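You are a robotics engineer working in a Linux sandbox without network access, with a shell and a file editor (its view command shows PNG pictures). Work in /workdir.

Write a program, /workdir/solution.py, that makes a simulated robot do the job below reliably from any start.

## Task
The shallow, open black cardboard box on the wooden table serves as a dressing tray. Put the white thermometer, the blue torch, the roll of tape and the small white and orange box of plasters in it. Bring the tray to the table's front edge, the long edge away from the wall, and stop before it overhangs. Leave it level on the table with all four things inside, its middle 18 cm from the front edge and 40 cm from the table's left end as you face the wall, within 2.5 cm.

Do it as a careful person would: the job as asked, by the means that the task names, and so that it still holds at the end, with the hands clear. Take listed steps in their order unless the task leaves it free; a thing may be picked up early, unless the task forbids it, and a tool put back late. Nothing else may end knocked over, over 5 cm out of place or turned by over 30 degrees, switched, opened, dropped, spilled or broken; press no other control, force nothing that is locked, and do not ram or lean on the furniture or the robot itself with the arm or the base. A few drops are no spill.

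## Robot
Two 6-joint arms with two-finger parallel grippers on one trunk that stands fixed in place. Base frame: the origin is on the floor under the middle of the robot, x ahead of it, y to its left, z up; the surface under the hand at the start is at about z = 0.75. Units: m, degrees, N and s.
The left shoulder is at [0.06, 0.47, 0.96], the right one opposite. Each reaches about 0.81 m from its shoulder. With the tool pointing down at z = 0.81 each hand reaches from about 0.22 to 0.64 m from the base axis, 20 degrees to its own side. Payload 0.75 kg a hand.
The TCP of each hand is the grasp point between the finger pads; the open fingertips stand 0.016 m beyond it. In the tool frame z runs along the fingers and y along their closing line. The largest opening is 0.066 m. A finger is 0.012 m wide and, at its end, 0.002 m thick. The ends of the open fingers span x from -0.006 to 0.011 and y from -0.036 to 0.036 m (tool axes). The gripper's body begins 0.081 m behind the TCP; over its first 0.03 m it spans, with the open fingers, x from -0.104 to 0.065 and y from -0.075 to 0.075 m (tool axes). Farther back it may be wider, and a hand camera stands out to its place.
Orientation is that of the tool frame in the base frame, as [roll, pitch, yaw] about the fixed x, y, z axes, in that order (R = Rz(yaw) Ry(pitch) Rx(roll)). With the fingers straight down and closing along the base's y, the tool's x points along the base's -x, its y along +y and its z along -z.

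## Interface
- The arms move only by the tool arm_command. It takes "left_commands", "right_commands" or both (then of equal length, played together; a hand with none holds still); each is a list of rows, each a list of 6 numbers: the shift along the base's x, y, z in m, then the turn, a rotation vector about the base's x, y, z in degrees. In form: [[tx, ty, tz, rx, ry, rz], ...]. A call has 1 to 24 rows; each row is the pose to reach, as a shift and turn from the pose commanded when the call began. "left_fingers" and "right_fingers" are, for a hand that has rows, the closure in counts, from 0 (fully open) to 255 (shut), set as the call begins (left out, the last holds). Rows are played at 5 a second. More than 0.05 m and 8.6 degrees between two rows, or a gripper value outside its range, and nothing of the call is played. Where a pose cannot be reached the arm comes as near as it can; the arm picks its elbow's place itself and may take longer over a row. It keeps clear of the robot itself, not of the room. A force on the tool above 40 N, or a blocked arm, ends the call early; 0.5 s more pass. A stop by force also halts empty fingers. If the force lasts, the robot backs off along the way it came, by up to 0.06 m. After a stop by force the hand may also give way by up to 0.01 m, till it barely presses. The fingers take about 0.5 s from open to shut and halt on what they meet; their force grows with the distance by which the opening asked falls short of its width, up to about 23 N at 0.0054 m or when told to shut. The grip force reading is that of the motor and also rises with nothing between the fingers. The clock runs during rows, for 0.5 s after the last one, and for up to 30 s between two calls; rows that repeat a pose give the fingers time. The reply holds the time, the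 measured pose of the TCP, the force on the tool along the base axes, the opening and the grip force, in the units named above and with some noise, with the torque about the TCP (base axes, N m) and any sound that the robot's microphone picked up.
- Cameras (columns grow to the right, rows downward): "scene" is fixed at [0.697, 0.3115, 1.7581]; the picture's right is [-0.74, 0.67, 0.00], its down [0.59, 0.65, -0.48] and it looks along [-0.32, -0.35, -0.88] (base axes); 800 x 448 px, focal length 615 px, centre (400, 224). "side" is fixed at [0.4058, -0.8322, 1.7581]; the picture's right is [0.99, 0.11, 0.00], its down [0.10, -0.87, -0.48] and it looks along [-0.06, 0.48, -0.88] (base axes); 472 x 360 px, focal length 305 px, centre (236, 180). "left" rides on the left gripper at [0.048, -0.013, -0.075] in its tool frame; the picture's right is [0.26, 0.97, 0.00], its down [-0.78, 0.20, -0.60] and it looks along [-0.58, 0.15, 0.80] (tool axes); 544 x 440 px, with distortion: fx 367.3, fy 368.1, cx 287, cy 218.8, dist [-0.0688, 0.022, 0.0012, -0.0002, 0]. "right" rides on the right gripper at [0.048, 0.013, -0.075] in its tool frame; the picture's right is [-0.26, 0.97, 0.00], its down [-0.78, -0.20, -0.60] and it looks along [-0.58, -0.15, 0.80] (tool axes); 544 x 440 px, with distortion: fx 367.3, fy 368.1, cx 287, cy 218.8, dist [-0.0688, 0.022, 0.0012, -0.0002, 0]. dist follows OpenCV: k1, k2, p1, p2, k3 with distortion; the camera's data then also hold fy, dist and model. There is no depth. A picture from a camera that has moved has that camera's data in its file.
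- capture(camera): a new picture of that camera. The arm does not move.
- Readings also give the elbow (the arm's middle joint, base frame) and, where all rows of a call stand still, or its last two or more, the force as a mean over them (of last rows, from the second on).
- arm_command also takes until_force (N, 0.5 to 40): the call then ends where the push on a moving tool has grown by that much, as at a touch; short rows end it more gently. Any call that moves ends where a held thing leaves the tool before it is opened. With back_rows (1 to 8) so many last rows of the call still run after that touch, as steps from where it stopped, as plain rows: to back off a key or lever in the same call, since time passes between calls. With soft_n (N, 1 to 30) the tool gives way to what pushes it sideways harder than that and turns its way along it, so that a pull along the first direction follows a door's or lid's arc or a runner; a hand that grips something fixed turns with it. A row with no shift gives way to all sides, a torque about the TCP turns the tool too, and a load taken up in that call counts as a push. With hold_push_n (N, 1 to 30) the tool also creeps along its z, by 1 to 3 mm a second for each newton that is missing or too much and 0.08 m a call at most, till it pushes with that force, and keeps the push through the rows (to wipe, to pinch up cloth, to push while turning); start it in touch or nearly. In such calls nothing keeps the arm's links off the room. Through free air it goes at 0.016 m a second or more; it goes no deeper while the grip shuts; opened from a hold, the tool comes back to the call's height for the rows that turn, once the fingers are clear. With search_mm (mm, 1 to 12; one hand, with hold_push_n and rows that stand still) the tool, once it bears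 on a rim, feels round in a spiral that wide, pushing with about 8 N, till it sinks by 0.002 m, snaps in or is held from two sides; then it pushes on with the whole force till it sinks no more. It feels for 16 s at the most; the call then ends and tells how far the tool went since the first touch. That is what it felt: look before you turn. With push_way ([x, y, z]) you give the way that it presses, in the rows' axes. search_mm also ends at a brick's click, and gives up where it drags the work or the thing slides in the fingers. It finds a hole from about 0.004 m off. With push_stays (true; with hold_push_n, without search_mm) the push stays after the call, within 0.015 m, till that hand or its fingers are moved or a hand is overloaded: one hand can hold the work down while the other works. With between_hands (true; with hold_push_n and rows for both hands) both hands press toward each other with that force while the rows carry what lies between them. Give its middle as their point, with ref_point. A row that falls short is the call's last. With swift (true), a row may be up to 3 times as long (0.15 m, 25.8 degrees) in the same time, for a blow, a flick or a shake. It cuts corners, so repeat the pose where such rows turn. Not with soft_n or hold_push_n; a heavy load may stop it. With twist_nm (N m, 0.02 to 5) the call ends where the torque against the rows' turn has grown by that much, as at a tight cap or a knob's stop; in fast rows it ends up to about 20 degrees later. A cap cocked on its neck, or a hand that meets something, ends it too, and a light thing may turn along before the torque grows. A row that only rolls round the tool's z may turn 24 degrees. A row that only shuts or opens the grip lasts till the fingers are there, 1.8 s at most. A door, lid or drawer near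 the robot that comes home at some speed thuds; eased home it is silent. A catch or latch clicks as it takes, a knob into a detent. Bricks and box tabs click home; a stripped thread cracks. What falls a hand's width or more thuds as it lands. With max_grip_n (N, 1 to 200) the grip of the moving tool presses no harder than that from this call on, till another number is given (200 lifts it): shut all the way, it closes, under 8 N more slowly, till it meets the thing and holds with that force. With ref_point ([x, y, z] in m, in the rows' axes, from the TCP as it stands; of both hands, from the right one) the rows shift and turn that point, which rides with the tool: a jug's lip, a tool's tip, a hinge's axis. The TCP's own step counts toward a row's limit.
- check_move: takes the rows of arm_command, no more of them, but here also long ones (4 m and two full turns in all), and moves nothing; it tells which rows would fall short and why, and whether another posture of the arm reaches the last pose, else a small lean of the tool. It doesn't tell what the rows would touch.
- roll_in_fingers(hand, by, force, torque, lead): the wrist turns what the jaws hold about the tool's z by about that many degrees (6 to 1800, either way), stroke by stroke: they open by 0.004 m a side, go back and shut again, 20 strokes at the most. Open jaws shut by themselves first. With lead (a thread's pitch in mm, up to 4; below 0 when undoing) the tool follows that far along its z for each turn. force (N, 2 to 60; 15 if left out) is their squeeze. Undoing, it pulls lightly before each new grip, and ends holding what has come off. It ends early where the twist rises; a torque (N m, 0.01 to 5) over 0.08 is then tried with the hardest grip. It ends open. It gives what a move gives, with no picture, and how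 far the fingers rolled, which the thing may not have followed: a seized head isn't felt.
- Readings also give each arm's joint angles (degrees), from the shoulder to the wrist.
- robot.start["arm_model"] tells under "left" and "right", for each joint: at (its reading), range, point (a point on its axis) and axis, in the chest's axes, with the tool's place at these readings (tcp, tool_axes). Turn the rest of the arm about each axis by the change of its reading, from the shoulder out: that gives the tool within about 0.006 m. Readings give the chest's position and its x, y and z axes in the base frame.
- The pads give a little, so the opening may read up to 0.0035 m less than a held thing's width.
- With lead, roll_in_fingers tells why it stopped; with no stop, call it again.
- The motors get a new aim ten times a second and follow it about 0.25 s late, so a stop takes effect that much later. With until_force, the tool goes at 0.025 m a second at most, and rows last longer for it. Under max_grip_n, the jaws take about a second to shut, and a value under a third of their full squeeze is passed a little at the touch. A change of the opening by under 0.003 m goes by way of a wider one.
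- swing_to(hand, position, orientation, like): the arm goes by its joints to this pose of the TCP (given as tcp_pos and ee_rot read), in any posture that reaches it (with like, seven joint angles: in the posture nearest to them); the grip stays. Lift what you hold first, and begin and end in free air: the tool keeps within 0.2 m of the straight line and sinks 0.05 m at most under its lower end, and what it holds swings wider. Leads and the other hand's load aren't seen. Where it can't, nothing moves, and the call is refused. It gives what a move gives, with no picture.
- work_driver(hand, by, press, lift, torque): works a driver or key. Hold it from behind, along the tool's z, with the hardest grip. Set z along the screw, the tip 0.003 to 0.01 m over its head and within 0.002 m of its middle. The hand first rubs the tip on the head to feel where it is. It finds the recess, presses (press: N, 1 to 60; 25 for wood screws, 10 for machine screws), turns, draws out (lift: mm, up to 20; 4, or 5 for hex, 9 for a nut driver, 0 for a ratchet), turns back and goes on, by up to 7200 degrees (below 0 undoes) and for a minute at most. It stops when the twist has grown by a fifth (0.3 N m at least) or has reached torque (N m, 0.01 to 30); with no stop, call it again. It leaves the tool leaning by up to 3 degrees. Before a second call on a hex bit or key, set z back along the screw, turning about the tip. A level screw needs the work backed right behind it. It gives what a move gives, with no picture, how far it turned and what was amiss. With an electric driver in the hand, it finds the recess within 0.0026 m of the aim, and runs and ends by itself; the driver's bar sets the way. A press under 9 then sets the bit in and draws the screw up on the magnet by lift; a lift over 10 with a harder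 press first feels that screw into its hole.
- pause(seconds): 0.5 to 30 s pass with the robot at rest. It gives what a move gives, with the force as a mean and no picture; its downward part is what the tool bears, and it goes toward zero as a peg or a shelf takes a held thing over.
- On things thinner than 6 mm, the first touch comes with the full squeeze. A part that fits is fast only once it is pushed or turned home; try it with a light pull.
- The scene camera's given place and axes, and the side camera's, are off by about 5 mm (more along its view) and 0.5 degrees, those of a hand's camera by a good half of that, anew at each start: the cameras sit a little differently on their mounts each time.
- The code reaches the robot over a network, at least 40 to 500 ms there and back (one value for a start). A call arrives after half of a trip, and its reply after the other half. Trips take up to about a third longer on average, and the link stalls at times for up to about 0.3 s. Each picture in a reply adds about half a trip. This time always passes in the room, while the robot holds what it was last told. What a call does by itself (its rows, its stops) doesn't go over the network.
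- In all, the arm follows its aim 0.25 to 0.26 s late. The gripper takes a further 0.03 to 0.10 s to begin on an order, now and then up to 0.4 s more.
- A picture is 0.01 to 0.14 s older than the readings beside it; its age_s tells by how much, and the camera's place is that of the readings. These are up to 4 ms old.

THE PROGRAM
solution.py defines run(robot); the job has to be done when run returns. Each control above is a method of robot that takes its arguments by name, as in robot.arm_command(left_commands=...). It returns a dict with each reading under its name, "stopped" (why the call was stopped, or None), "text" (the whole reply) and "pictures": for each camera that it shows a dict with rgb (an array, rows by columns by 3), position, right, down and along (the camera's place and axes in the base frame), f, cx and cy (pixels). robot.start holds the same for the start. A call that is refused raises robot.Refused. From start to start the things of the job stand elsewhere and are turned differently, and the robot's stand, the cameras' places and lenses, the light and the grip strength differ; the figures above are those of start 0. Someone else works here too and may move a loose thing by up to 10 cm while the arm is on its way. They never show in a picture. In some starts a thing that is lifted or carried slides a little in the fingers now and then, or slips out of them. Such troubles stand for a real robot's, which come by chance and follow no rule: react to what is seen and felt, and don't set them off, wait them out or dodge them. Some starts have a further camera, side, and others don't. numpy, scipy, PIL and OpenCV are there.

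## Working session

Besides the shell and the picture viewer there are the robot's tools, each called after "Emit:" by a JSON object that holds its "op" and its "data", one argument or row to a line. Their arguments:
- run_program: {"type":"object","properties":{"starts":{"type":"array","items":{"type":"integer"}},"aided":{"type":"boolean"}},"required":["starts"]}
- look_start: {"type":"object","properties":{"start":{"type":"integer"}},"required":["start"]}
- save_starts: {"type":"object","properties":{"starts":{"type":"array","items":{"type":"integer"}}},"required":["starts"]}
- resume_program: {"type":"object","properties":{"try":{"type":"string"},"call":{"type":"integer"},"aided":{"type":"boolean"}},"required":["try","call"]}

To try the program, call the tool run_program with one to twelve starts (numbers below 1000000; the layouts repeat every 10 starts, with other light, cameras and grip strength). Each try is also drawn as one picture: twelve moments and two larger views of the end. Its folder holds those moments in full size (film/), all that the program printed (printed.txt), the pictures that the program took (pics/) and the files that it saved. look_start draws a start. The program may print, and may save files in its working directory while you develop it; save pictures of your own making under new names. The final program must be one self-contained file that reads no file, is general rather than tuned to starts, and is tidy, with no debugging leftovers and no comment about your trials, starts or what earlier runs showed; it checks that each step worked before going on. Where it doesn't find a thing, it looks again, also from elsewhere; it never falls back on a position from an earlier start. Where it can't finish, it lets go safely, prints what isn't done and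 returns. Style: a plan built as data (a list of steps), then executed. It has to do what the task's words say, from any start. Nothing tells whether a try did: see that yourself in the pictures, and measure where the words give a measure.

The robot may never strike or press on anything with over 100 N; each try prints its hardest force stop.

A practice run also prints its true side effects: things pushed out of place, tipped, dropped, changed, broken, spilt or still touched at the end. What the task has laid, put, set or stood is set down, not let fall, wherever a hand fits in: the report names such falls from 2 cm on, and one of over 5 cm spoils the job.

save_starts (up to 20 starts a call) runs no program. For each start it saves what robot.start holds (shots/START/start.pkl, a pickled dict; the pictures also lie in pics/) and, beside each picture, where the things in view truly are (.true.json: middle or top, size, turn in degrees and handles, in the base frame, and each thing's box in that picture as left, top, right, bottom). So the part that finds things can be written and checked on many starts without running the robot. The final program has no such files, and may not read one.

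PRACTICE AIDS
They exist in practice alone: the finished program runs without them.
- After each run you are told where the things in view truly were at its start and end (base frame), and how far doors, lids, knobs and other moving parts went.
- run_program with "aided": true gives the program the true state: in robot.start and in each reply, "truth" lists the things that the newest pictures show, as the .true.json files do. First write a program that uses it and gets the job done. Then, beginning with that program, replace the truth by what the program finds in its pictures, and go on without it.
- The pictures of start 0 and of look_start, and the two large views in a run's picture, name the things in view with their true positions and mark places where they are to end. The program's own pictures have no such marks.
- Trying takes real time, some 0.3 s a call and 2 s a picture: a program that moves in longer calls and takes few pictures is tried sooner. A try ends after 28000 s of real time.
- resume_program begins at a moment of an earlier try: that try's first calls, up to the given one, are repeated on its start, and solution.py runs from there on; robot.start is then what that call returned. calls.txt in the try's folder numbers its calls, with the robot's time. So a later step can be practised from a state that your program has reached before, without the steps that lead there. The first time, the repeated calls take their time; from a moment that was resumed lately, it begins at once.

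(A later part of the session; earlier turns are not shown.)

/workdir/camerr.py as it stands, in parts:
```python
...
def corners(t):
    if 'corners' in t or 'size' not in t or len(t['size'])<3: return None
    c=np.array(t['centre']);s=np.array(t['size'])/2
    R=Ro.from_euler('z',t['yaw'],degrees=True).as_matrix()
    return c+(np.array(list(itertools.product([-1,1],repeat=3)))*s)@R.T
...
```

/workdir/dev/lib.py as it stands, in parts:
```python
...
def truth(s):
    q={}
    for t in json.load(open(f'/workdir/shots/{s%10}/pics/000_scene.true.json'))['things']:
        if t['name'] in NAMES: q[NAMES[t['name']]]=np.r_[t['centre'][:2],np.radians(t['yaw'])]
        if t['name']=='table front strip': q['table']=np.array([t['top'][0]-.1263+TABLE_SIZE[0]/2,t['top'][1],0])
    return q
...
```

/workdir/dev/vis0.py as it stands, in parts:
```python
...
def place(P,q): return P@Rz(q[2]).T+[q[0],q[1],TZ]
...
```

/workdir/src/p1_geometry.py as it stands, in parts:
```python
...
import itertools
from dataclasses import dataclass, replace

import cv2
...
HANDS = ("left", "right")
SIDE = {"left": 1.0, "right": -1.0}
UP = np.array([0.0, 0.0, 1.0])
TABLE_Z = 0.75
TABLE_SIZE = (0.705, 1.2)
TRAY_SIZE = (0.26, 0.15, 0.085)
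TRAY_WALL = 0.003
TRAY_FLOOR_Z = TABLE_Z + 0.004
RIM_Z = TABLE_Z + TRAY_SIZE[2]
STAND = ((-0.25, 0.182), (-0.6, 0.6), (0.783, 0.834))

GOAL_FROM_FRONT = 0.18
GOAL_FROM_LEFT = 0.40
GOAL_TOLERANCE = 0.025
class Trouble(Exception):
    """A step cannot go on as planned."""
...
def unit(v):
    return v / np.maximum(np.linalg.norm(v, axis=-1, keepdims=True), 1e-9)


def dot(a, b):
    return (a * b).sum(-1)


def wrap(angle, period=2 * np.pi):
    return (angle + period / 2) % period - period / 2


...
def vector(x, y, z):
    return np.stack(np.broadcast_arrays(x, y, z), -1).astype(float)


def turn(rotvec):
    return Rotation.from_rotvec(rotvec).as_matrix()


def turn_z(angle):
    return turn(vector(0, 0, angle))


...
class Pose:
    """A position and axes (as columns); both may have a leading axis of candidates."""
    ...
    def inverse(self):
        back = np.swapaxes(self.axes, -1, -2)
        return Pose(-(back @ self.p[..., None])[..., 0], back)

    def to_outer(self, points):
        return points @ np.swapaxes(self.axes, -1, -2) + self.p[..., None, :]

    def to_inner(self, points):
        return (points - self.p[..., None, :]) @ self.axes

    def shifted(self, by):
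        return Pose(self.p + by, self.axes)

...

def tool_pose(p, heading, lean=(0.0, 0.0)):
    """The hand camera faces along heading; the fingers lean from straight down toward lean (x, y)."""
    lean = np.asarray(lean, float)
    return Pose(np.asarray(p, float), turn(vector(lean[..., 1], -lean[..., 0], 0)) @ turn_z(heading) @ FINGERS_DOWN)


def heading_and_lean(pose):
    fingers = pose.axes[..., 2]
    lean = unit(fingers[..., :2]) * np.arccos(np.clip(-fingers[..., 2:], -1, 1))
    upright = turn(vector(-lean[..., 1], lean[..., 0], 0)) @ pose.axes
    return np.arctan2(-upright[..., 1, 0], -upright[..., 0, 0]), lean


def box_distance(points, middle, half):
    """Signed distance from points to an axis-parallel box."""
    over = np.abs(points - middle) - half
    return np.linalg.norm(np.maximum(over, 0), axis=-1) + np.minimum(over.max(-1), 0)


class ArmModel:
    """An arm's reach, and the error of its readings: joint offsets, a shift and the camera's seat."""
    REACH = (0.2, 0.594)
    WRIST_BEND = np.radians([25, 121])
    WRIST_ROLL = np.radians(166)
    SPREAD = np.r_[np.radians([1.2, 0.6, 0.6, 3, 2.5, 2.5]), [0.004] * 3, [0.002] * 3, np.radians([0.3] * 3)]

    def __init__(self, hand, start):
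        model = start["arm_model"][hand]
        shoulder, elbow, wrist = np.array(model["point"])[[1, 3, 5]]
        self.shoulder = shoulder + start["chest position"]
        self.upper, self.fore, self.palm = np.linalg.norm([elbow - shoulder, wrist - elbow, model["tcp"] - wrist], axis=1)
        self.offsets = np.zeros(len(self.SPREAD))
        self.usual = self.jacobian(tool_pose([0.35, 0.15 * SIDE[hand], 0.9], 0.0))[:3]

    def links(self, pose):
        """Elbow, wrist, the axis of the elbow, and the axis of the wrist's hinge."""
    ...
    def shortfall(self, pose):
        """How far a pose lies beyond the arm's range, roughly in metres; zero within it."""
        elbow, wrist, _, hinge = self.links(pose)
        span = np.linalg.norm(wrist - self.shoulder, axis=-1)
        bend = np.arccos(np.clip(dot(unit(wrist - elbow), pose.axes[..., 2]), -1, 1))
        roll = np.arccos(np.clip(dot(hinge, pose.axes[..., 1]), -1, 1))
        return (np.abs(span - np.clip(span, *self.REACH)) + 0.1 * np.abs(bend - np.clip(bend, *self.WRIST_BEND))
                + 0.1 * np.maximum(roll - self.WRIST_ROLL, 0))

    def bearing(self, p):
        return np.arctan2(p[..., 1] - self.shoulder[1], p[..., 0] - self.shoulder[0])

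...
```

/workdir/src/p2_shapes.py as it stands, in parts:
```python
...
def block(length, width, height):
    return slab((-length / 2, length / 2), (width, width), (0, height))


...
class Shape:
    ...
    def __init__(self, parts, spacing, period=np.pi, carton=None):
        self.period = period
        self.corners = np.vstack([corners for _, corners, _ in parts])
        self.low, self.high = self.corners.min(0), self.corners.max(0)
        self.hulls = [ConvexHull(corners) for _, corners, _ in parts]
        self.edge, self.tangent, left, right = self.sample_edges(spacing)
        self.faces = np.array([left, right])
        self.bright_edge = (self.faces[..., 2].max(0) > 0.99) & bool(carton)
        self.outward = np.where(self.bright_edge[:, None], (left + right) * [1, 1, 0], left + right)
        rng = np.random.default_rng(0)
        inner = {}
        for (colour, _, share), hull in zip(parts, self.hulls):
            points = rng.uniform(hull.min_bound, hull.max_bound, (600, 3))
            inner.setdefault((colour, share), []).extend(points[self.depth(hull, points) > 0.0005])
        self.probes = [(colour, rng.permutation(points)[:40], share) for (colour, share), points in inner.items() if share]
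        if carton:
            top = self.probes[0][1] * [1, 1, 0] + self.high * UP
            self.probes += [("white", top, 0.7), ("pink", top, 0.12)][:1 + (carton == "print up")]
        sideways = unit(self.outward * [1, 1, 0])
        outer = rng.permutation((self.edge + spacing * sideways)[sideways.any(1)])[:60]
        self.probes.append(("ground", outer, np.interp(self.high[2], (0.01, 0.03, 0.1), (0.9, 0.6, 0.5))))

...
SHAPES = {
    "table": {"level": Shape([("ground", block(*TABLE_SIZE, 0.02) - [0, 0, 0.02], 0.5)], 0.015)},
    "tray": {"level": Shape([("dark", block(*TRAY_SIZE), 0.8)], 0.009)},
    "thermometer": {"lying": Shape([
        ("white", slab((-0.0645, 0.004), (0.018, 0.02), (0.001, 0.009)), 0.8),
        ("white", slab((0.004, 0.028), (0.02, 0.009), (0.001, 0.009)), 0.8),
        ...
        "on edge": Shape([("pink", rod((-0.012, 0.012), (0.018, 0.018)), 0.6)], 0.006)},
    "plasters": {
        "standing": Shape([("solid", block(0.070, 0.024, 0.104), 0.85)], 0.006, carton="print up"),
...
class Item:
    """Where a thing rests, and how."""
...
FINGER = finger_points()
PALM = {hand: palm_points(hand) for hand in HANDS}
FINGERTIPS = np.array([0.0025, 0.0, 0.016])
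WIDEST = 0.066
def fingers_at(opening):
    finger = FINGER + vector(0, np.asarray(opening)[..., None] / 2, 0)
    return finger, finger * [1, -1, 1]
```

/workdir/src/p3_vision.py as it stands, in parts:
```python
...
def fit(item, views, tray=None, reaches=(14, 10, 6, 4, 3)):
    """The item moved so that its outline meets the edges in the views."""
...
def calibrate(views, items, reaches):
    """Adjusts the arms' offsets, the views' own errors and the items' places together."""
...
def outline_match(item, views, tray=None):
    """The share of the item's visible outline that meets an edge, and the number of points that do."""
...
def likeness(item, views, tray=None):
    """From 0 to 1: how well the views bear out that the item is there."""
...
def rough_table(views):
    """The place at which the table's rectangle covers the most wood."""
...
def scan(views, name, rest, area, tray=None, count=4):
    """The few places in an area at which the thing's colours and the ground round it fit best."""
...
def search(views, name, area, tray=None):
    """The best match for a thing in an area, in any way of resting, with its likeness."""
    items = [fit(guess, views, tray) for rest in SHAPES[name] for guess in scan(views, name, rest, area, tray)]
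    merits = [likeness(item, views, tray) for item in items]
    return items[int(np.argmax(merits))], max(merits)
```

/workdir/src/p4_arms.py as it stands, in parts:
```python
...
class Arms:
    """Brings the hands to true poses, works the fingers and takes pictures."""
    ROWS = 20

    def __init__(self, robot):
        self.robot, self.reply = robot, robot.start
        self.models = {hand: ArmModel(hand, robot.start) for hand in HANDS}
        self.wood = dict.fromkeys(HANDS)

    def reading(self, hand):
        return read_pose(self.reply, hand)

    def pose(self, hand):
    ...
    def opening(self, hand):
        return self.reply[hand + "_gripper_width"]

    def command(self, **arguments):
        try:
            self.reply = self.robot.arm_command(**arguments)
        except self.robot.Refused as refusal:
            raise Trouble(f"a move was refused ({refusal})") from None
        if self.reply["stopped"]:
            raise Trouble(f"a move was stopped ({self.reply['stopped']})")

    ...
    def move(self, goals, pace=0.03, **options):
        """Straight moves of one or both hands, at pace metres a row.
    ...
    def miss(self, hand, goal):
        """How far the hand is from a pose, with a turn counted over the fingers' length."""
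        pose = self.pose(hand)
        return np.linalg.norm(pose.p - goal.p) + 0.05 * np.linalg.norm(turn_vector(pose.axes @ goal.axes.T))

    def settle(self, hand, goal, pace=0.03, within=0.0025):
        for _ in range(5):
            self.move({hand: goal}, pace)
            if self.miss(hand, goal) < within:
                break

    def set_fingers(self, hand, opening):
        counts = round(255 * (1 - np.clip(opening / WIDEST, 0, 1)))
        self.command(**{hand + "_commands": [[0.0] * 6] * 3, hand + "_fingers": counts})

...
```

```bash
cd /workdir; python3 - <<'E'
p=open('src/p1_geometry.py').read()
p=p.replace("from dataclasses import dataclass, replace","from dataclasses import dataclass, replace\nfrom typing import Callable")
p=p.replace('''def box_distance(points, middle, half):
    """Signed distance from points to an axis-parallel box."""
    over = np.abs(points - middle) - half
    return np.linalg.norm(np.maximum(over, 0), axis=-1) + np.minimum(over.max(-1), 0)
''','''def toward(angle):
    return vector(np.cos(angle), np.sin(angle), 0)


def corner_distance(a, b):
    """Signed distance from a square corner, given the signed distances from its two faces."""
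    return np.sqrt(np.maximum(a, 0) ** 2 + np.maximum(b, 0) ** 2) + np.minimum(np.maximum(a, b), 0)
''')
p=p.replace("WRIST_BEND = np.radians([25, 121])","WRIST_BEND = np.radians([20, 121])").replace("WRIST_ROLL = np.radians(166)","WRIST_ROLL = np.radians(160)")
p=p.replace('''        model = start["arm_model"][hand]
''','''        self.hand, model = hand, start["arm_model"][hand]
''')
p=p.replace('''        roll = np.arccos(np.clip(dot(hinge, pose.axes[..., 1]), -1, 1))
''','''        roll = np.maximum(np.arccos(np.clip(dot(hinge, pose.axes[..., 1]), -1, 1)),
                          np.abs(wrap(heading_and_lean(pose)[0] - self.bearing(pose.p))))
''')
p=p.replace('''    def bearing(self, p):''','''    def within_reach(self, pose):
        """The pose, drawn in toward the shoulder as far as need be."""
        line = self.links(pose)[1] - self.shoulder
        excess = np.hypot(*line[:2]) - np.sqrt(max(self.REACH[1] ** 2 - line[2] ** 2, 0))
        return pose.shifted(-max(excess, 0) * unit(line * [1, 1, 0]))

    def bearing(self, p):''')
p=p.replace('''def tool_pose(p, heading, lean=(0.0, 0.0)):
    """The hand camera faces along heading; the fingers lean from straight down toward lean (x, y)."""
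    lean = np.asarray(lean, float)
''','''def tool_pose(p, heading, lean=(0.0, 0.0)):
    """The hand camera faces along heading; the fingers lean from straight down by the level vector lean."""
    lean = np.asarray(lean, float)
''')
p=p.replace("GOAL_FROM_FRONT =","CLEAR_Z = TABLE_Z + 0.125\n\nGOAL_FROM_FRONT =").replace("0.834))\n\nCLEAR_Z","0.834))\nCLEAR_Z")
open('src/p1_geometry.py','w').write(p)

p=open('src/p2_shapes.py').read()
p=p.replace('''    finger = FINGER + vector(0, np.asarray(opening)[..., None] / 2, 0)
    return finger, finger * [1, -1, 1]
''','''    finger = FINGER + vector(0, np.asarray(opening)[..., None] / 2, 0)
    return finger, finger * [1, -1, 1]


def gripper_at(hand, opening):
    palm = np.broadcast_to(PALM[hand], (*np.shape(opening), *PALM[hand].shape))
    return np.concatenate([*fingers_at(opening), palm], -2)
''')
p=p.replace('''        self.period = period
''','''        self.period, self.round = period, period < 1
''')
open('src/p2_shapes.py','w').write(p)

p=open('src/p4_arms.py').read()
p=p.replace('''    def set_fingers(''','''    def lower(self, hand, goal):
        """Goes down to a pose in ever smaller steps, no farther than a touch; gives the height still left."""
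        pushes = []
        for height in (0.095, 0.085, 0.075, 0.065, 0.055, 0.045, 0.035, 0.026, 0.019, 0.013, 0.008, 0.004, 0.002, 0.0):
            if height > self.pose(hand).p[2] - goal.p[2] - 0.001:
                continue
            self.move({hand: goal.shifted(height * UP)}, 0.006)
            push, left = self.reply[hand + "_wrist_force"][2], self.pose(hand).p[2] - goal.p[2]
            excess = push - max(*pushes, 4.0) if pushes else push - 12.0
            if excess > 6.0 and left > height + 0.0005:
                self.command(**{hand + "_commands": [[0, 0, excess / self.STIFFNESS, 0, 0, 0]]})
                return left
            pushes.append(push)
        return self.pose(hand).p[2] - goal.p[2]

    def rise(self, hand, z=CLEAR_Z + 0.025, pace=0.015):
        """Straight up to a height of the TCP, if the hand is lower."""
        pose = self.pose(hand)
        if pose.p[2] < z - 0.01:
            self.move({hand: self.models[hand].within_reach(pose.shifted((z - pose.p[2]) * UP))}, pace)

    def set_fingers(''').replace("    ROWS = 20\n","    ROWS = 20\n    STIFFNESS = 4000.0\n")
open('src/p4_arms.py','w').write(p)
E
cat > src/p5_planner.py <<'E'


# ---------------------------------------------------------------- choosing poses

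@dataclass
class Solid:
    """An upright block with rounded corners to keep a margin from; a hollow one is all that lies round it."""
    pose: Pose
    half: np.ndarray
    top: float
    margin: float = 0.015
    rounding: float = 0.0
    hollow: bool = False

    def distance(self, points):
        local = np.abs(self.pose.to_inner(points))
        level = corner_distance(local[..., 0] - self.half[0], local[..., 1] - self.half[1]) - self.rounding
        return corner_distance(-level if self.hollow else level, points[..., 2] - self.top)


def solid_of(item, margin=0.012):
    rounding = item.shape.high[0] * item.shape.round
    return Solid(item.pose, item.shape.high[:2] - rounding, item.floor + item.shape.high[2], margin, rounding)


def tray_walls(tray):
    return Solid(tray.pose, np.array(TRAY_SIZE[:2]) / 2 - TRAY_WALL, RIM_Z, hollow=True)


STAND_SOLID = Solid(Pose(np.mean(STAND, 1), np.eye(3)), np.ptp(STAND, axis=1)[:2] / 2, STAND[2][1])


def tightness(gap, margin):
    """A cost that is nil at the wanted margin and 5 at a touch."""
    lack = np.maximum(1 - gap / margin, 0)
    return lack ** 2 + 4 * lack ** 4


def crowding(solids, points):
    return sum(tightness(solid.distance(points).min(-1), solid.margin) for solid in solids)


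def overreach(model, *poses):
    return sum(model.shortfall(pose) for pose in poses) / 0.003


def cheapest(cost, bounds, rng):
    """A random search that goes on refining its best candidates; gives the best one and its cost."""
    low, high = np.array(bounds, float).T
    choices = rng.uniform(low, high, (2000, len(low)))
    costs = cost(choices)
    for keep, spread in zip(np.geomspace(70, 5, 36).astype(int), np.geomspace(0.25, 0.008, 36)):
        parents = choices[costs.argsort()[:keep]]
        size = (400 // keep + 2, *parents.shape)
        steps = rng.normal(0, spread * (high - low), size) * (rng.random(size) < 0.4)
        steps[0] = 0
        brood = np.clip(parents + steps, low, high)
        brood_costs = cost(brood.reshape(-1, len(low))).reshape(size[:2])
        choices, costs = brood[brood_costs.argmin(0), np.arange(keep)], brood_costs.min(0)
    return choices[costs.argmin()], costs.min()


def fingertips_at(p, heading, pitch):
    """The tool pose whose fingertips reach down to p, leaning in the plane of the pads."""
    axes = tool_pose(p, heading, pitch[:, None] * toward(heading)).axes
    return Pose(p + vector(0, 0, 0.008 * np.abs(np.sin(pitch))) - axes @ FINGERTIPS, axes)


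@dataclass
class Grip:
    """How a thing may be held: its width, and the ranges along it and over the ground for the fingertips."""
    width: float
    along: tuple
    height: tuple
    tilt: float


GRIPS = {
    ("thermometer", "lying"): Grip(0.020, (-0.035, 0.0), (0.0, 0.0), 0.35),
    ("torch", "lying"): Grip(0.030, (-0.035, 0.012), (0.005, 0.008), 0.35),
    ("tape", "lying"): Grip(0.036, (0.0, 0.0), (0.006, 0.013), 0.3),
    ("tape", "on edge"): Grip(0.036, (0.0, 0.0), (0.006, 0.010), 0.3),
    ("plasters", "standing"): Grip(0.024, (-0.012, 0.012), (0.066, 0.078), 0.04),
    ("plasters", "on edge"): Grip(0.024, (-0.02, 0.02), (0.025, 0.046), 0.04),
}


@dataclass
class Zone:
    """Where a thing may be set down, what stands there, and a cost for each point in it."""
    pose: Pose
    half: tuple
    solids: list
    preference: Callable


@dataclass
class Transfer:
    """A way to move a thing: the tool's pose on it, the openings to take and to leave it, and where it lands."""
    hand: str
    hold: Pose
    openings: np.ndarray
    landing: Pose
    choice: np.ndarray
    cost: float


def plan_transfer(model, item, neighbours, zone, rng, under_way=None):
    """Chooses grip and landing together; with a transfer under way, only the landing."""
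    grip, shape = GRIPS[item.name, item.rest], item.shape
    body = rng.permutation(shape.edge)[:40]
    body = np.vstack([body, shape.corners[::max(1, len(shape.corners) // 40)]])
    centre = shape.high[2] / 2 * UP

    def poses(choices):
        along, height, heading, pitch, gap, slack, x, y, yaw, tilt_x, tilt_y, lift = choices.T
        hold = fingertips_at(vector(along, 0, height), heading if shape.round else np.round(heading / np.pi) * np.pi, pitch)
        landing = Pose(vector(x, y, 0), turn(vector(tilt_x, tilt_y, 0)) @ turn_z(yaw))
        points = [landing.to_outer(body), (landing @ hold).to_outer(gripper_at(model.hand, grip.width + 2 * slack))]
        points = np.concatenate(points, 1)
        up = vector(0, 0, lift - points[..., 2].min(1))
        return hold, zone.pose @ landing.shifted(up), zone.pose.to_outer(points + up[:, None])

    def cost(choices):
        along, height, _, pitch, gap, slack, _, _, _, tilt_x, tilt_y, lift = choices.T
        hold, landing, points = poses(choices)
        take, leave = item.pose @ hold, landing @ hold
        fall = landing.to_outer(centre[None])[:, 0, 2] - zone.pose.p[2] - centre[2]
        total = (overreach(model, leave, leave.shifted(vector(0, 0, RIM_Z + 0.012 - zone.pose.p[2] - lift)))
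                 + crowding(zone.solids, points) + zone.preference(landing.p) + 0.5 * (fall / 0.012) ** 2
                 + (tilt_x ** 2 + tilt_y ** 2) / grip.tilt ** 2 + tightness(slack, 0.004 + shape.high[2] / 8))
        if under_way:
            return total
        return (total + overreach(model, take, take.shifted(0.05 * UP)) + tightness(gap, 0.015) + 1.5 * pitch ** 2
                + crowding(neighbours, take.to_outer(gripper_at(model.hand, grip.width + 2 * gap)))
                + ((along - np.mean(grip.along)) / 0.04) ** 2 + 10 * (height - grip.height[0]))

    taking = [grip.along, grip.height, (-1.5 * np.pi, 1.5 * np.pi), (-0.6, 0.6), (0.005, 0.015)]
    if under_way:
        taking = [(value, value) for value in under_way.choice[:len(taking)]]
    leaving = [(0.003, 0.015), *((-half, half) for half in zone.half), (-4, 4), *[(-grip.tilt, grip.tilt)] * 2, (0, 0.035)]
    choice, total = cheapest(cost, taking + leaving, rng)
    hold, landing, _ = poses(choice[None])
    return Transfer(model.hand, hold[0], grip.width + 2 * choice[4:6], landing[0], choice, total)


PINCH_OPENING = 0.028


def plan_pull(model, tray, way, solids, rng):
    """A pinch on a wall of the tray from which it can be slid along way: cost, hand, pose, and the part of the way."""
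    def pinches(choices):
        wall, flip, along, pitch, _ = choices.T
        wall = wall.astype(int)
        normal, halves = wall * np.pi / 2, np.array(TRAY_SIZE[:2]) / 2
        point = ((halves[wall % 2] - TRAY_WALL / 2)[:, None] * toward(normal) + (TRAY_SIZE[2] - 0.028) * UP
                 + (along * (halves[1 - wall % 2] - 0.04))[:, None] * toward(normal + np.pi / 2))
        return tray.pose @ fingertips_at(point, normal + np.sign(flip) * np.pi / 2, pitch)

    def cost(choices):
        pitch, part = choices.T[3:]
        pinch = pinches(choices)
        lever = pinch.p - tray.pose.p
        return (overreach(model, pinch.shifted(0.05 * UP), pinch.shifted(part[:, None] * way + 0.05 * UP))
                + crowding(solids, pinch.to_outer(gripper_at(model.hand, PINCH_OPENING))) + 2 * pitch ** 2
                + (np.cross(lever, unit(way))[:, 2] / 0.07) ** 2 - 3 * dot(lever, unit(way)) + 8 * (1 - part))

    choice, total = cheapest(cost, [(0, 3.99), (-1, 1), (-1, 1), (-0.5, 0.5), (0.3, 1)], rng)
    return total, model.hand, pinches(choice[None])[0], choice[4] * way


def plan_look(model, item, solids, distance, heading=None):
    """A pose from which the hand's camera sees a thing between the open fingers: cost and pose."""
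    leans = np.linspace(-0.5, 0.5, 9)
    headings, lean_x, lean_y = (grid.ravel() for grid in np.meshgrid(np.arange(24) * np.pi / 12, leans, leans))
    poses = tool_pose(item.middle, headings, vector(lean_x, lean_y, 0))
    poses = poses.shifted(poses.axes @ [0.42 * distance - 0.006, 0, -0.92 * distance])
    poses = poses.shifted(vector(0, 0, np.maximum(CLEAR_Z + 0.025 - poses.p[:, 2], 0)))
    targets = item.pose.to_outer(block(*(item.shape.high - item.shape.low))) * 0.8 + 0.2 * item.middle
    sight = poses.to_outer(np.array([[0.048, 0, -0.075]])) - targets
    rays = targets + np.linspace(0.05, 0.5, 10)[:, None, None, None] * sight
    hidden = np.any([solid.distance(rays) < 0 for solid in solids], (0, 1)).mean(1)
    costs = overreach(model, poses) + 3 * hidden + 2 * (lean_x ** 2 + lean_y ** 2)
    costs += 0.15 * np.abs(wrap(headings - (model.bearing(item.middle) if heading is None else heading)))
    return costs.min(), poses[costs.argmin()]
E
cat > src/p6_job.py <<'E'


# ---------------------------------------------------------------- the job

THINGS = ("thermometer", "torch", "tape", "plasters")
WORK_AREA = ((0.19, 0.72), (-0.6, 0.5))
SURVEY = ((0.34, 0.18, 1.06, 75, 0), (0.27, 0.19, 1.10, 0, -15), (0.27, 0.27, 1.06, -35, 5),
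          (0.33, 0.38, 1.06, -90, -5), (0.44, 0.27, 1.03, -135, -10))
SURE, LIKELY = 0.6, 0.4
GOOD_PLAN, SAFE_PLAN = 3.0, 7.0


def other(hand):
    return HANDS[1 - HANDS.index(hand)]


def area_round(point, reach):
    return [(max(value - reach, low), min(value + reach, high)) for value, (low, high) in zip(point, WORK_AREA)]


class Job:
    """What is known of the table, and the acts that the plan is made of."""

    def __init__(self, robot):
        self.arms = Arms(robot)
        self.rng = np.random.default_rng(1)
        self.table = self.tray = self.held = None
        self.items = {}
        self.tray_miss = np.inf
        self.finished = False

    # -------- what is known

    @property
    def goal(self):
        return self.table.pose.to_outer(vector(GOAL_FROM_FRONT - TABLE_SIZE[0] / 2, TABLE_SIZE[1] / 2 - GOAL_FROM_LEFT, 0))[0]

    def is_loaded(self, name):
        return name in self.items and self.items[name].in_tray

    def table_solids(self, but=None):
        things = [solid_of(item) for item in self.items.values() if item.name != but]
        return [solid_of(self.tray), STAND_SOLID, *things]

    def tray_solids(self, but=None):
        return [tray_walls(self.tray), *(solid_of(item, 0.007 if item.in_tray else 0.012)
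                                         for item in self.items.values()
                                         if item.name != but and (item.in_tray or item.shape.high[2] > 0.06))]

    def tray_zone(self, name, hand):
        """Each hand fills its own end of the tray first, which leaves the middle free for what follows."""
        def preference(points):
            return -4 * SIDE[hand] * (points[:, 1] - self.tray.place[1]) + 0.3

        return Zone(self.tray.pose.shifted((TRAY_FLOOR_Z - TABLE_Z) * UP), (0.11, 0.055), self.tray_solids(name), preference)

    def relay_zone(self, name, hand):
        """The part of the table before the tray, where the other hand can take a thing over."""
        taker = self.arms.models[other(hand)]
        front = max(self.table.place[0] - TABLE_SIZE[0] / 2, STAND[0][1]) + 0.07

        def preference(points):
            return np.maximum(np.linalg.norm((points - taker.shoulder)[:, :2], axis=1) - 0.52, 0) / 0.02

        solids = [replace(solid, margin=0.03) for solid in self.table_solids(name)]
        return Zone(Pose(vector(front + 0.07, 0, TABLE_Z), np.eye(3)), (0.07, 0.2), solids, preference)

    def move_tray_to(self, tray):
        """Takes note of a new place of the tray; what lies in it goes along."""
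        change = wrap(tray.place[2] - self.tray.place[2], np.pi)
        tray.place[2] = self.tray.place[2] + change
        for item in self.items.values():
            if item.in_tray:
                item.place = np.r_[(tray.pose @ self.tray.pose.inverse() @ item.pose).p[:2], item.place[2] + change]
        self.tray = tray

    # -------- looking

    def sweep(self):
        """Pictures of the whole table from both hands."""
        views = []
        for x, y, z, heading, tilt in SURVEY:
            headings = {hand: SIDE[hand] * np.radians(heading) for hand in HANDS}
            self.arms.move({hand: tool_pose([x, SIDE[hand] * y - 0.02, z], angle, np.radians(tilt) * toward(angle))
                            for hand, angle in headings.items()})
            views += [self.arms.view(hand) for hand in HANDS]
        return views

    def survey(self):
        """Finds the table, the tray and the things, and the errors of the arms' readings."""
        for model in self.arms.models.values():
            model.offsets[:] = 0
        views = self.sweep()
        table, tray = rough_table(views), scan(views, "tray", "level", WORK_AREA, count=1)[0]
        calibrate(views, [table, tray], (40, 30, 20, 12, 8, 5, 3))
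        if min(outline_match(table, views)[0], likeness(tray, views)) < SURE:
            raise Trouble("the table and the tray do not show clearly")
        matches = [search(views, name, WORK_AREA) for name in THINGS]
        calibrate(views, [table, tray, *(item for item, merit in matches if merit > SURE)], (5, 3, 3))
        self.table, self.tray = table, tray
        self.items = {item.name: item for item, merit in matches if merit > LIKELY}

    def stand_by(self, hand):
        """Takes a hand out of the other's way, to where its camera watches the tray."""
        p = vector(np.clip(self.tray.place[0] - 0.14, 0.26, 0.4), SIDE[hand] * max(SIDE[hand] * self.tray.place[1] + 0.27, 0.3), 1.08)
        heading = np.arctan2(*(self.tray.place[:2] - p[:2])[::-1])
        pose = tool_pose(p, heading, 0.12 * toward(heading))
        if self.arms.miss(hand, pose) > 0.025:
            self.arms.rise(hand)
            self.arms.move({hand: pose})

    def look_at(self, item, hand, distance=0.15, heading=None):
        solids = self.tray_solids(item.name) if item.in_tray else self.table_solids(item.name)[item.name == "tray":]
        self.stand_by(other(hand))
        self.arms.rise(hand)
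        if self.arms.opening(hand) < WIDEST - 0.004:
            self.arms.set_fingers(hand, WIDEST)
        self.arms.move({hand: plan_look(self.arms.models[hand], item, solids, distance, heading)[1]})
        return self.arms.view(hand)

    def recognise(self, item, views, reach):
        """The thing as the views show it, at its known place or else within reach of it, and its likeness."""
        tray = self.tray if item.in_tray else None
        found = fit(item, views, tray)
        merit = likeness(found, views, tray)
        if merit < SURE and reach:
            found, merit = max((found, merit), search(views, item.name, area_round(item.place, reach), tray), key=lambda m: m[1])
        found.place[2] = item.place[2] + wrap(found.place[2] - item.place[2], found.shape.period)
        return found, merit

    def check_tray(self, views):
        """Notes it if the tray has been moved, and tells whether it has."""
        found, merit = self.recognise(self.tray, views, 0.14)
        if merit < LIKELY:
            return False
        moved = apart(found, self.tray) > 0.008
        if moved:
            self.move_tray_to(found)
        return moved

    def find(self, name):
        """Looks for a thing from more and more places: round where it was last, in the tray, and all over the table."""
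        last = self.items.pop(name, None)
        views = []
        for target in (last, self.tray, None):
            if target is None and (views or last):
                views += self.sweep()
            elif target is not None:
                for hand in sorted(HANDS, key=lambda hand: -SIDE[hand] * target.place[1]):
                    views += [self.look_at(target, hand, 0.24), self.arms.view(other(hand))]
            if not views:
                continue
            self.check_tray(views)
            area = area_round(last.place, 0.22) if target is last and last else WORK_AREA
            item, merit = max(search(views, name, area), search(views, name, area_round(self.tray.place, 0.13), self.tray),
                              key=lambda match: match[1])
            if merit > (LIKELY if target is None else SURE):
                self.items[name] = item
                return
        raise Trouble(f"the {name} is nowhere to be seen")

    # -------- loading

    def choose_transfer(self, item):
        """The best way into the tray; failing a good one, to where the other hand has one."""
        if (item.name, item.rest) not in GRIPS:
            raise Trouble(f"the {item.name} lies so that the fingers cannot span it")

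        def plan(hand, zone, item=item):
            return plan_transfer(self.arms.models[hand], item, self.table_solids(item.name), zone(item.name, hand), self.rng)

        hands = [hand for hand in HANDS if np.hypot(*(item.pose.p - self.arms.models[hand].shoulder)[:2]) < 0.7]
        options = [(transfer.cost, transfer, self.tray_zone) for transfer in (plan(hand, self.tray_zone) for hand in hands)]
        if hands and min(cost for cost, _, _ in options) > GOOD_PLAN:
            for hand in hands:
                first = plan(hand, self.relay_zone)
                second = plan(other(hand), self.tray_zone, landed(item, first.landing, TABLE_Z))
                options.append((first.cost + second.cost + 1.5, first, self.relay_zone))
        cost, transfer, zone = min(options, key=lambda option: option[0], default=(np.inf, None, None))
        if cost > SAFE_PLAN:
            raise Trouble(f"there is no safe way to take the {item.name} to the tray")
        return transfer, zone

    def load(self, name):
        """Puts a thing in the tray, by way of the other hand if need be."""
        for _ in range(4):
            if name not in self.items:
                self.find(name)
            if self.is_loaded(name):
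                return
            transfer, zone = self.choose_transfer(self.items[name])
            if self.aim(name, transfer):
                self.take(name, transfer)
                self.set_down(name, transfer, zone)
                self.check_landing(name, transfer.hand)
        if not self.is_loaded(name):
            raise Trouble(f"the {name} keeps getting away")

    def aim(self, name, transfer):
        """Brings the open fingers over a thing, looking twice on the way; False if it is not where it was."""
        arms, hand, known = self.arms, transfer.hand, self.items[name]
        view = self.look_at(known, hand, heading=heading_and_lean(known.pose @ transfer.hold)[0])
        tray_moved = self.check_tray([view, arms.view(other(hand))])
        item, merit = self.recognise(known, [view], 0.14)
        if merit < LIKELY:
            self.find(name)
            return False
        self.items[name] = item
        if tray_moved or apart(item, known) > 0.012:
            return False
        take = item.pose @ transfer.hold
        arms.set_fingers(hand, transfer.openings[0])
        arms.move({hand: arms.models[hand].within_reach(take.shifted(max(CLEAR_Z + 0.02 - take.p[2], 0.05) * UP))})
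        arms.settle(hand, take.shifted((item.shape.high[2] + 0.034 - transfer.hold.p[2]) * UP), 0.015, 0.005)
        near, merit = self.recognise(item, [arms.view(hand)], 0)
        if merit < 0.25 or apart(near, item) > 0.012:
            arms.rise(hand)
            return False
        self.items[name] = near if merit > SURE else item
        return True

    def take(self, name, transfer):
        arms, hand, item = self.arms, transfer.hand, self.items[name]
        take = item.pose @ transfer.hold
        if arms.lower(hand, take.shifted(-0.002 * UP)) > 0.008:
            raise Trouble(f"the fingers met something on their way down to the {name}")
        arms.set_fingers(hand, 0.0)
        self.held = item, replace(transfer, hold=item.pose.inverse() @ arms.pose(hand))
        self.check_hold()
        arms.rise(hand, CLEAR_Z + transfer.hold.p[2] + 0.005)
        self.check_hold()

    def check_hold(self):
        item, transfer = self.held
        if abs(self.arms.opening(transfer.hand) - GRIPS[item.name, item.rest].width) > 0.009:
            raise Trouble(f"the {item.name} is not between the fingers")

    def set_down(self, name, transfer, zone):
        arms, hand, (item, holding) = self.arms, transfer.hand, self.held
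        for _ in range(3):
            leave, floor = transfer.landing @ holding.hold, zone(name, hand).pose.p[2]
            lowest = min(transfer.landing.to_outer(item.shape.corners)[:, 2].min(), leave.p[2] - 0.02)
            arms.move({hand: arms.models[hand].within_reach(leave.shifted((CLEAR_Z + 0.005 - lowest) * UP))}, 0.02)
            if not self.check_tray([arms.view(other(hand))]):
                break
            transfer = plan_transfer(arms.models[hand], item, [], zone(name, hand), self.rng, transfer)
            if transfer.cost > SAFE_PLAN:
                raise Trouble(f"the tray has gone out of reach of the {name}")
        arms.settle(hand, leave.shifted((RIM_Z + 0.012 - lowest) * UP), 0.015, 0.004)
        if arms.lower(hand, leave) > 0.03:
            raise Trouble(f"the {name} met something on its way down")
        self.check_hold()
        self.release(transfer.openings[1], floor)

    def release(self, opening, floor):
        item, transfer = self.held
        self.items[item.name] = landed(item, self.arms.pose(transfer.hand) @ transfer.hold.inverse(), floor)
        self.arms.set_fingers(transfer.hand, opening)
        self.held = None
        self.arms.rise(transfer.hand, pace=0.01)

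    def check_landing(self, name, hand):
        expected = self.items[name]
        views = []
        for looker in (hand, other(hand)):
            views.append(self.look_at(expected, looker, heading=heading_and_lean(self.arms.pose(looker))[0]))
            item, merit = self.recognise(expected, views, 0.1)
            if merit > LIKELY:
                self.items[name] = item
                return
        self.find(name)

    def let_go(self):
        """After a trouble: sets back what is still held, opens the fingers and lifts the hands."""
        arms = self.arms
        if self.held:
            item, transfer = self.held
            hand = transfer.hand
            if arms.opening(hand) > 0.008:
                back = item.pose @ transfer.hold
                if np.linalg.norm((arms.pose(hand).p - back.p)[:2]) > 0.015:
                    height = CLEAR_Z + transfer.hold.p[2] + 0.005
                    arms.rise(hand, height)
                    arms.move({hand: arms.models[hand].within_reach(back.shifted((height - back.p[2]) * UP))}, 0.02)
                arms.lower(hand, back)
            self.release(transfer.openings[0], TABLE_Z)
        for hand in HANDS:
            if arms.opening(hand) < 0.008:
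                arms.set_fingers(hand, PINCH_OPENING)
            arms.rise(hand)

    # -------- bringing the tray

    def measure_tray(self):
        """Looks at the tray from both sides, and notes how far it is from its place."""
        views = []
        for hand in HANDS:
            views += [self.look_at(self.tray, hand, 0.26), self.arms.view(other(hand))]
        tray, merit = self.recognise(self.tray, views, 0.25)
        if merit < LIKELY:
            raise Trouble("the tray does not show clearly")
        self.move_tray_to(tray)
        self.tray_miss = np.linalg.norm(self.goal - tray.pose.p)

    def bring_tray(self):
        """Slides the tray to its place by a pinch on one wall, and measures where it got to."""
        arms = self.arms
        if np.isinf(self.tray_miss):
            self.measure_tray()
        if self.tray_miss < GOAL_TOLERANCE / 3:
            return
        self.tray_miss = np.inf
        solids = [solid_of(item) for item in self.items.values()]
        cost, hand, pinch, way = min((plan_pull(model, self.tray, self.goal - self.tray.pose.p, solids, self.rng)
                                      for model in arms.models.values()), key=lambda plan: plan[0])
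        if cost > SAFE_PLAN:
            raise Trouble("no hand can get hold of the tray")
        self.stand_by(other(hand))
        arms.set_fingers(hand, PINCH_OPENING)
        arms.move({hand: arms.models[hand].within_reach(pinch.shifted(0.09 * UP))})
        arms.settle(hand, pinch.shifted(0.042 * UP), 0.015, 0.004)
        if self.check_tray([arms.view(other(hand))]):
            raise Trouble("the tray has been moved")
        if arms.lower(hand, pinch) > 0.008:
            raise Trouble("the fingers met something on their way down to the tray's wall")
        arms.set_fingers(hand, 0.0)
        pinch = pinch.shifted((arms.pose(hand).p[2] - pinch.p[2]) * UP)
        for part in [*np.linspace(0, 1, int(np.linalg.norm(way) / 0.02) + 2)[1:], 1]:
            arms.move({hand: pinch.shifted(part * way)}, 0.005)
        self.move_tray_to(replace(self.tray, place=self.tray.place + way))
        arms.set_fingers(hand, PINCH_OPENING)
        arms.rise(hand, pace=0.01)
        self.measure_tray()

    def withdraw(self):
        for hand in HANDS:
            self.stand_by(hand)
        self.finished = True


def apart(one, another):
    """The farthest that any part of a thing lies from its place in another finding of it."""
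    if one.rest != another.rest:
        return np.inf
    swing = abs(wrap(one.place[2] - another.place[2], one.shape.period)) * one.shape.high[0]
    return np.linalg.norm(one.place[:2] - another.place[:2]) + swing


def landed(item, pose, floor):
    return replace(item, place=np.r_[pose.p[:2], np.arctan2(pose.axes[1, 0], pose.axes[0, 0])], floor=floor)
E
cat > src/p7_plan.py <<'E'


# ---------------------------------------------------------------- the plan

@dataclass(eq=False)
class Step:
    """An act and the test that it has worked. Steps of one stage may be done in any order."""
    stage: int
    title: str
    act: Callable
    done: Callable
    arguments: tuple = ()
    tries: int = 4


PLAN = [
    Step(1, "survey the table", Job.survey, lambda job: job.table is not None),
    *(Step(2, f"put the {name} in the tray", Job.load, Job.is_loaded, (name,)) for name in THINGS),
    Step(3, "bring the tray to its place", Job.bring_tray, lambda job: job.tray_miss < GOAL_TOLERANCE / 2, tries=6),
    Step(4, "take the hands away", Job.withdraw, lambda job: job.finished),
]


def attempt(title, act, *arguments):
    try:
        act(*arguments)
        return True
    except Trouble as trouble:
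        print(f"{title}: {trouble}")
        return False


def run(robot):
    job = Job(robot)
    tried = dict.fromkeys(PLAN, 0)
    while pending := [step for step in PLAN if not step.done(job, *step.arguments)]:
        step = min(pending, key=lambda step: (step.stage, tried[step]))
        if tried[step] == step.tries:
            print("Not done:", "; ".join(step.title for step in pending))
            return
        tried[step] += 1
        if not attempt(step.title, step.act, job, *step.arguments):
            any(attempt("let go", job.let_go) for _ in range(3))
    print("Done: all four things are in the tray, and the tray is at its place.")
E
cat > dev/t4.py <<'E'
from lib import *
class R: pass
def fake(s):
    r=R();r.start=pickle.load(open(f'../shots/{s}/start.pkl','rb'));J=Job(r);T=truth(s)
    I={n:Item(n,list(SHAPES[n])[0],T[n].copy()) for n in T};J.table=I.pop('table');J.tray=I.pop('tray');J.items=I
    return J
def desc(J,it,t,z):
    c=t.choice;fall=(t.landing.to_outer(np.array([[0,0,it.shape.high[2]/2]]))[0,2]-it.shape.high[2]/2-z.pose.p[2])*1e3
    pts=(t.landing@t.hold).to_outer(gripper_at(t.hand,t.openings[1]));w=z.solids[0]
    g=(it.pose@t.hold).to_outer(gripper_at(t.hand,t.openings[0]))
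    return '%-5s %s c%.1f al%3.0f pit%3.0f gap%2.0f/%2.0f pick%3.0f| at(%3.0f,%4.0f) yaw%4.0f tilt%2.0f fall%2.0f wall%2.0f/%2.0f'%(it.name[:5],t.hand[0],t.cost,c[0]*1e3,c[3]*57,c[4]*1e3,c[5]*1e3,1e3*min(s.distance(g).min() for s in J.table_solids(it.name)),*(1e3*(t.landing.p[:2]-J.tray.place[:2])),np.degrees(landed(it,t.landing,0).place[2]),57*np.hypot(*c[9:11]),fall,1e3*w.distance(pts).min(),1e3*w.distance(t.landing.to_outer(it.shape.corners)).min())
def trial(J,order):
    todo=list(order);k=0
    while todo and k<10:
        n=todo.pop(0);k+=1
        try:
            t,z=J.choose_transfer(J.items[n]);Z=z(n,t.hand)
            print('  ',desc(J,J.items[n],t,Z),'RELAY' if z==J.relay_zone else '')
            J.items[n]=landed(J.items[n],t.landing,Z.pose.p[2])
            if z==J.relay_zone: todo.insert(0,n)
        except Trouble as e: print('  ',e);todo.append(n)
    c,h,p,w=min((plan_pull(m,J.tray,J.goal-J.tray.pose.p,[solid_of(i) for i in J.items.values()],J.rng) for m in J.arms.models.values()),key=lambda p:p[0])
    print('   pull %s c%.1f'%(h,c),(p.p-J.tray.pose.p)*1e3,w*1e3,(J.goal-J.tray.pose.p)*1e3,np.degrees(heading_and_lean(p)[1]))
if __name__=='__main__':
  for s in map(int,sys.argv[1:]):
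    t0=time.time();J=fake(s);print(s);trial(J,THINGS);print('   t %.0f'%(time.time()-t0))
E
cd dev; export OMP_NUM_THREADS=1 OPENBLAS_NUM_THREADS=1; (python3 t4.py 0 1 2 3 4 > /tmp/a.txt 2>&1 &  python3 t4.py 5 6 7 8 9 > /tmp/b.txt 2>&1; wait); cat /tmp/a.txt /tmp/b.txt
```

```text
0
   therm r c0.2 al-20 pit -4 gap15/ 9 pick 18| at( -4, -48) yaw  88 tilt 4 fall 4 wall13/14 
   torch l c0.6 al -8 pit -7 gap11/ 8 pick 37| at( 10,  46) yaw -84 tilt 7 fall 7 wall13/13 
   tape  r c0.9 al  0 pit 13 gap13/ 7 pick 24| at( -3, -67) yaw   4 tilt 0 fall14 wall14/42 
   plast l c0.3 al -1 pit -7 gap15/14 pick 77| at(-30,  80) yaw  91 tilt 0 fall 4 wall12/12 
   pull right c-0.2 [-73.5  -6.1  73.6] [-97.3   1.    0. ] [-97.3   1.    0. ] [0.  8.2]
   t 10
1
   therm r c0.5 al-33 pit-13 gap15/ 6 pick 50| at( -7, -35) yaw  90 tilt 2 fall 6 wall13/28 
   torch l c0.4 al -6 pit  6 gap15/10 pick 38| at( -0,  53) yaw 138 tilt 2 fall 6 wall12/12 
   tape  l c0.5 al  0 pit  9 gap14/ 7 pick 18| at(-42,  -0) yaw -45 tilt 1 fall 4 wall13/12 
   plast l c0.1 al -2 pit -6 gap12/14 pick 17| at( 24,  81) yaw -42 tilt 0 fall 2 wall13/14 
   pull left c-0.2 [-73.5 -12.5  73. ] [-148.3  -23.     0. ] [-148.3  -23.     0. ] [0. 0.]
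   t 8
2
   therm r c0.8 al-17 pit 10 gap11/ 8 pick 29| at(  0, -44) yaw  86 tilt 6 fall 9 wall10/18 
   torch l c2.9 al-31 pit 31 gap14/10 pick 66| at( 11,  50) yaw 127 tilt 9 fall21 wall 8/12 
   tape  r c0.6 al  0 pit 23 gap13/ 6 pick 24| at( 34, -42) yaw-135 tilt 1 fall 4 wall11/20 
   plast r c0.3 al  3 pit 11 gap14/14 pick 57| at(-31, -79) yaw -93 tilt 0 fall 4 wall12/12 
   pull right c-0.1 [-73.5  -0.6  73.7] [-142.3   -8.     0. ] [-142.3   -8.     0. ] [ 0.  10.8]
   t 8
3
   therm r c0.1 al-22 pit -5 gap15/ 9 pick 92| at( -8, -48) yaw  90 tilt 1 fall 1 wall14/15 
   torch l c0.4 al-13 pit-10 gap15/ 9 pick105| at( 14,  47) yaw -75 tilt 5 fall 4 wall11/13 
   tape  r c0.8 al  0 pit 23 gap14/ 5 pick 10| at( 42, -59) yaw  77 tilt 3 fall 6 wall11/11 
   plast l c0.2 al -3 pit  8 gap12/15 pick 47| at(-25,  80) yaw -91 tilt 0 fall 2 wall12/12 
   pull right c-0.2 [-73.5 -23.4  73. ] [-142.3  -41.     0. ] [-142.3  -41.     0. ] [0. 0.]
   t 7
4
   therm r c0.3 al-20 pit 15 gap14/ 7 pick 23| at( -3, -62) yaw-129 tilt 1 fall 5 wall12/14 
   torch l c0.3 al-10 pit-13 gap14/ 8 pick 28| at(  5,  49) yaw  91 tilt 4 fall 3 wall13/13 
   tape  r c0.7 al  0 pit 22 gap15/ 7 pick159| at( 43, -61) yaw -19 tilt 4 fall 8 wall12/11 
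   plast l c0.3 al  1 pit -4 gap15/13 pick 85| at(-32,  80) yaw -90 tilt 0 fall 4 wall12/12 
   pull right c-0.3 [-73.5 -48.7  73. ] [-94.3 -56.    0. ] [-94.3 -56.    0. ] [-0. -0.]
   t 7
5
   therm r c0.5 al-22 pit-15 gap15/ 5 pick 56| at(-12, -46) yaw  90 tilt 2 fall 7 wall12/17 
   torch l c0.2 al -8 pit  6 gap13/ 8 pick 37| at(  1,  55) yaw 137 tilt 1 fall 1 wall12/13 
   tape  r c1.1 al  0 pit 10 gap13/ 6 pick 30| at( 22, -72) yaw 138 tilt12 fall 9 wall11/33 
   plast l c0.8 al -2 pit 34 gap14/15 pick 25| at( 28,  81) yaw -44 tilt 0 fall 1 wall11/11 
   pull right c-0.3 [-73.5 -85.2  73. ] [-113.3 -115.     0. ] [-113.3 -115.     0. ] [ 0. -0.]
   t 8
6
   therm r c2.4 al-29 pit 31 gap14/ 4 pick 26| at(  3, -58) yaw-128 tilt 2 fall20 wall 9/17 
   torch l c0.1 al-13 pit -1 gap15/ 9 pick108| at( -1,  47) yaw -89 tilt 0 fall-0 wall15/15 
   tape  l c0.3 al  0 pit -7 gap13/ 6 pick 48| at(-43,  59) yaw 101 tilt 0 fall 4 wall11/11 
   plast l c0.6 al  8 pit 13 gap14/14 pick 30| at(-23,  -6) yaw -65 tilt 0 fall 3 wall13/23 
   pull right c0.4 [-73.5 -52.1  75.4] [-156.3  -19.     0. ] [-156.3  -19.     0. ] [-0.  17.3]
   t 8
7
   therm r c0.8 al-27 pit 11 gap15/ 6 pick 37| at(-250,-107) yaw 113 tilt 2 fall 1 wall78/146 RELAY
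   therm l c0.2 al-27 pit -9 gap13/ 7 pick 11| at( 19,  57) yaw  58 tilt 1 fall 1 wall14/14 
   torch l c0.7 al -1 pit  3 gap13/ 8 pick 30| at( -2,  31) yaw -42 tilt 3 fall 9 wall13/13 
   tape  r c2.7 al  0 pit 19 gap15/ 6 pick146| at(  4, -54) yaw-125 tilt12 fall21 wall 9/50 
   plast r c0.6 al -1 pit-30 gap14/15 pick 33| at( 23, -80) yaw  66 tilt 0 fall 2 wall11/11 
   pull right c-0.3 [-73.5 -94.5  73.6] [-140.3 -140.     0. ] [-140.3 -140.     0. ] [0.  7.2]
   t 15
8
   therm r c1.4 al-32 pit 19 gap11/ 6 pick 32| at( -3, -60) yaw-124 tilt 9 fall13 wall10/13 
   torch l c0.1 al-11 pit -2 gap15/ 9 pick 30| at( -1,  47) yaw -90 tilt 0 fall-0 wall15/15 
   tape  r c1.4 al  0 pit 24 gap15/ 7 pick 98| at(  1, -59) yaw-168 tilt 3 fall15 wall12/51 
   plast r c0.3 al  4 pit 25 gap15/15 pick 80| at( 22, -77) yaw  59 tilt 0 fall 0 wall13/14 
   pull left c-0.3 [-73.5 -46.3  73. ] [-159.3  -90.     0. ] [-159.3  -90.     0. ] [0. 0.]
   t 6
9
   therm r c1.1 al-35 pit-19 gap10/ 5 pick 10| at(  8, -32) yaw  90 tilt 6 fall 4 wall14/31 
   torch l c0.7 al-15 pit 11 gap13/ 8 pick 56| at(  2,  51) yaw 137 tilt 3 fall12 wall13/13 
   tape  r c0.2 al  0 pit  2 gap14/ 7 pick139| at(-28, -56) yaw 133 tilt 0 fall 0 wall15/26 
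   plast r c2.7 al -5 pit -0 gap10/14 pick  4| at(-11, -91) yaw 180 tilt 0 fall10 wall10/24 
   pull right c-0.3 [-73.5 -46.6  73.2] [-125.3  -87.     0. ] [-125.3  -87.     0. ] [-0.  -1.4]
   t 6
```

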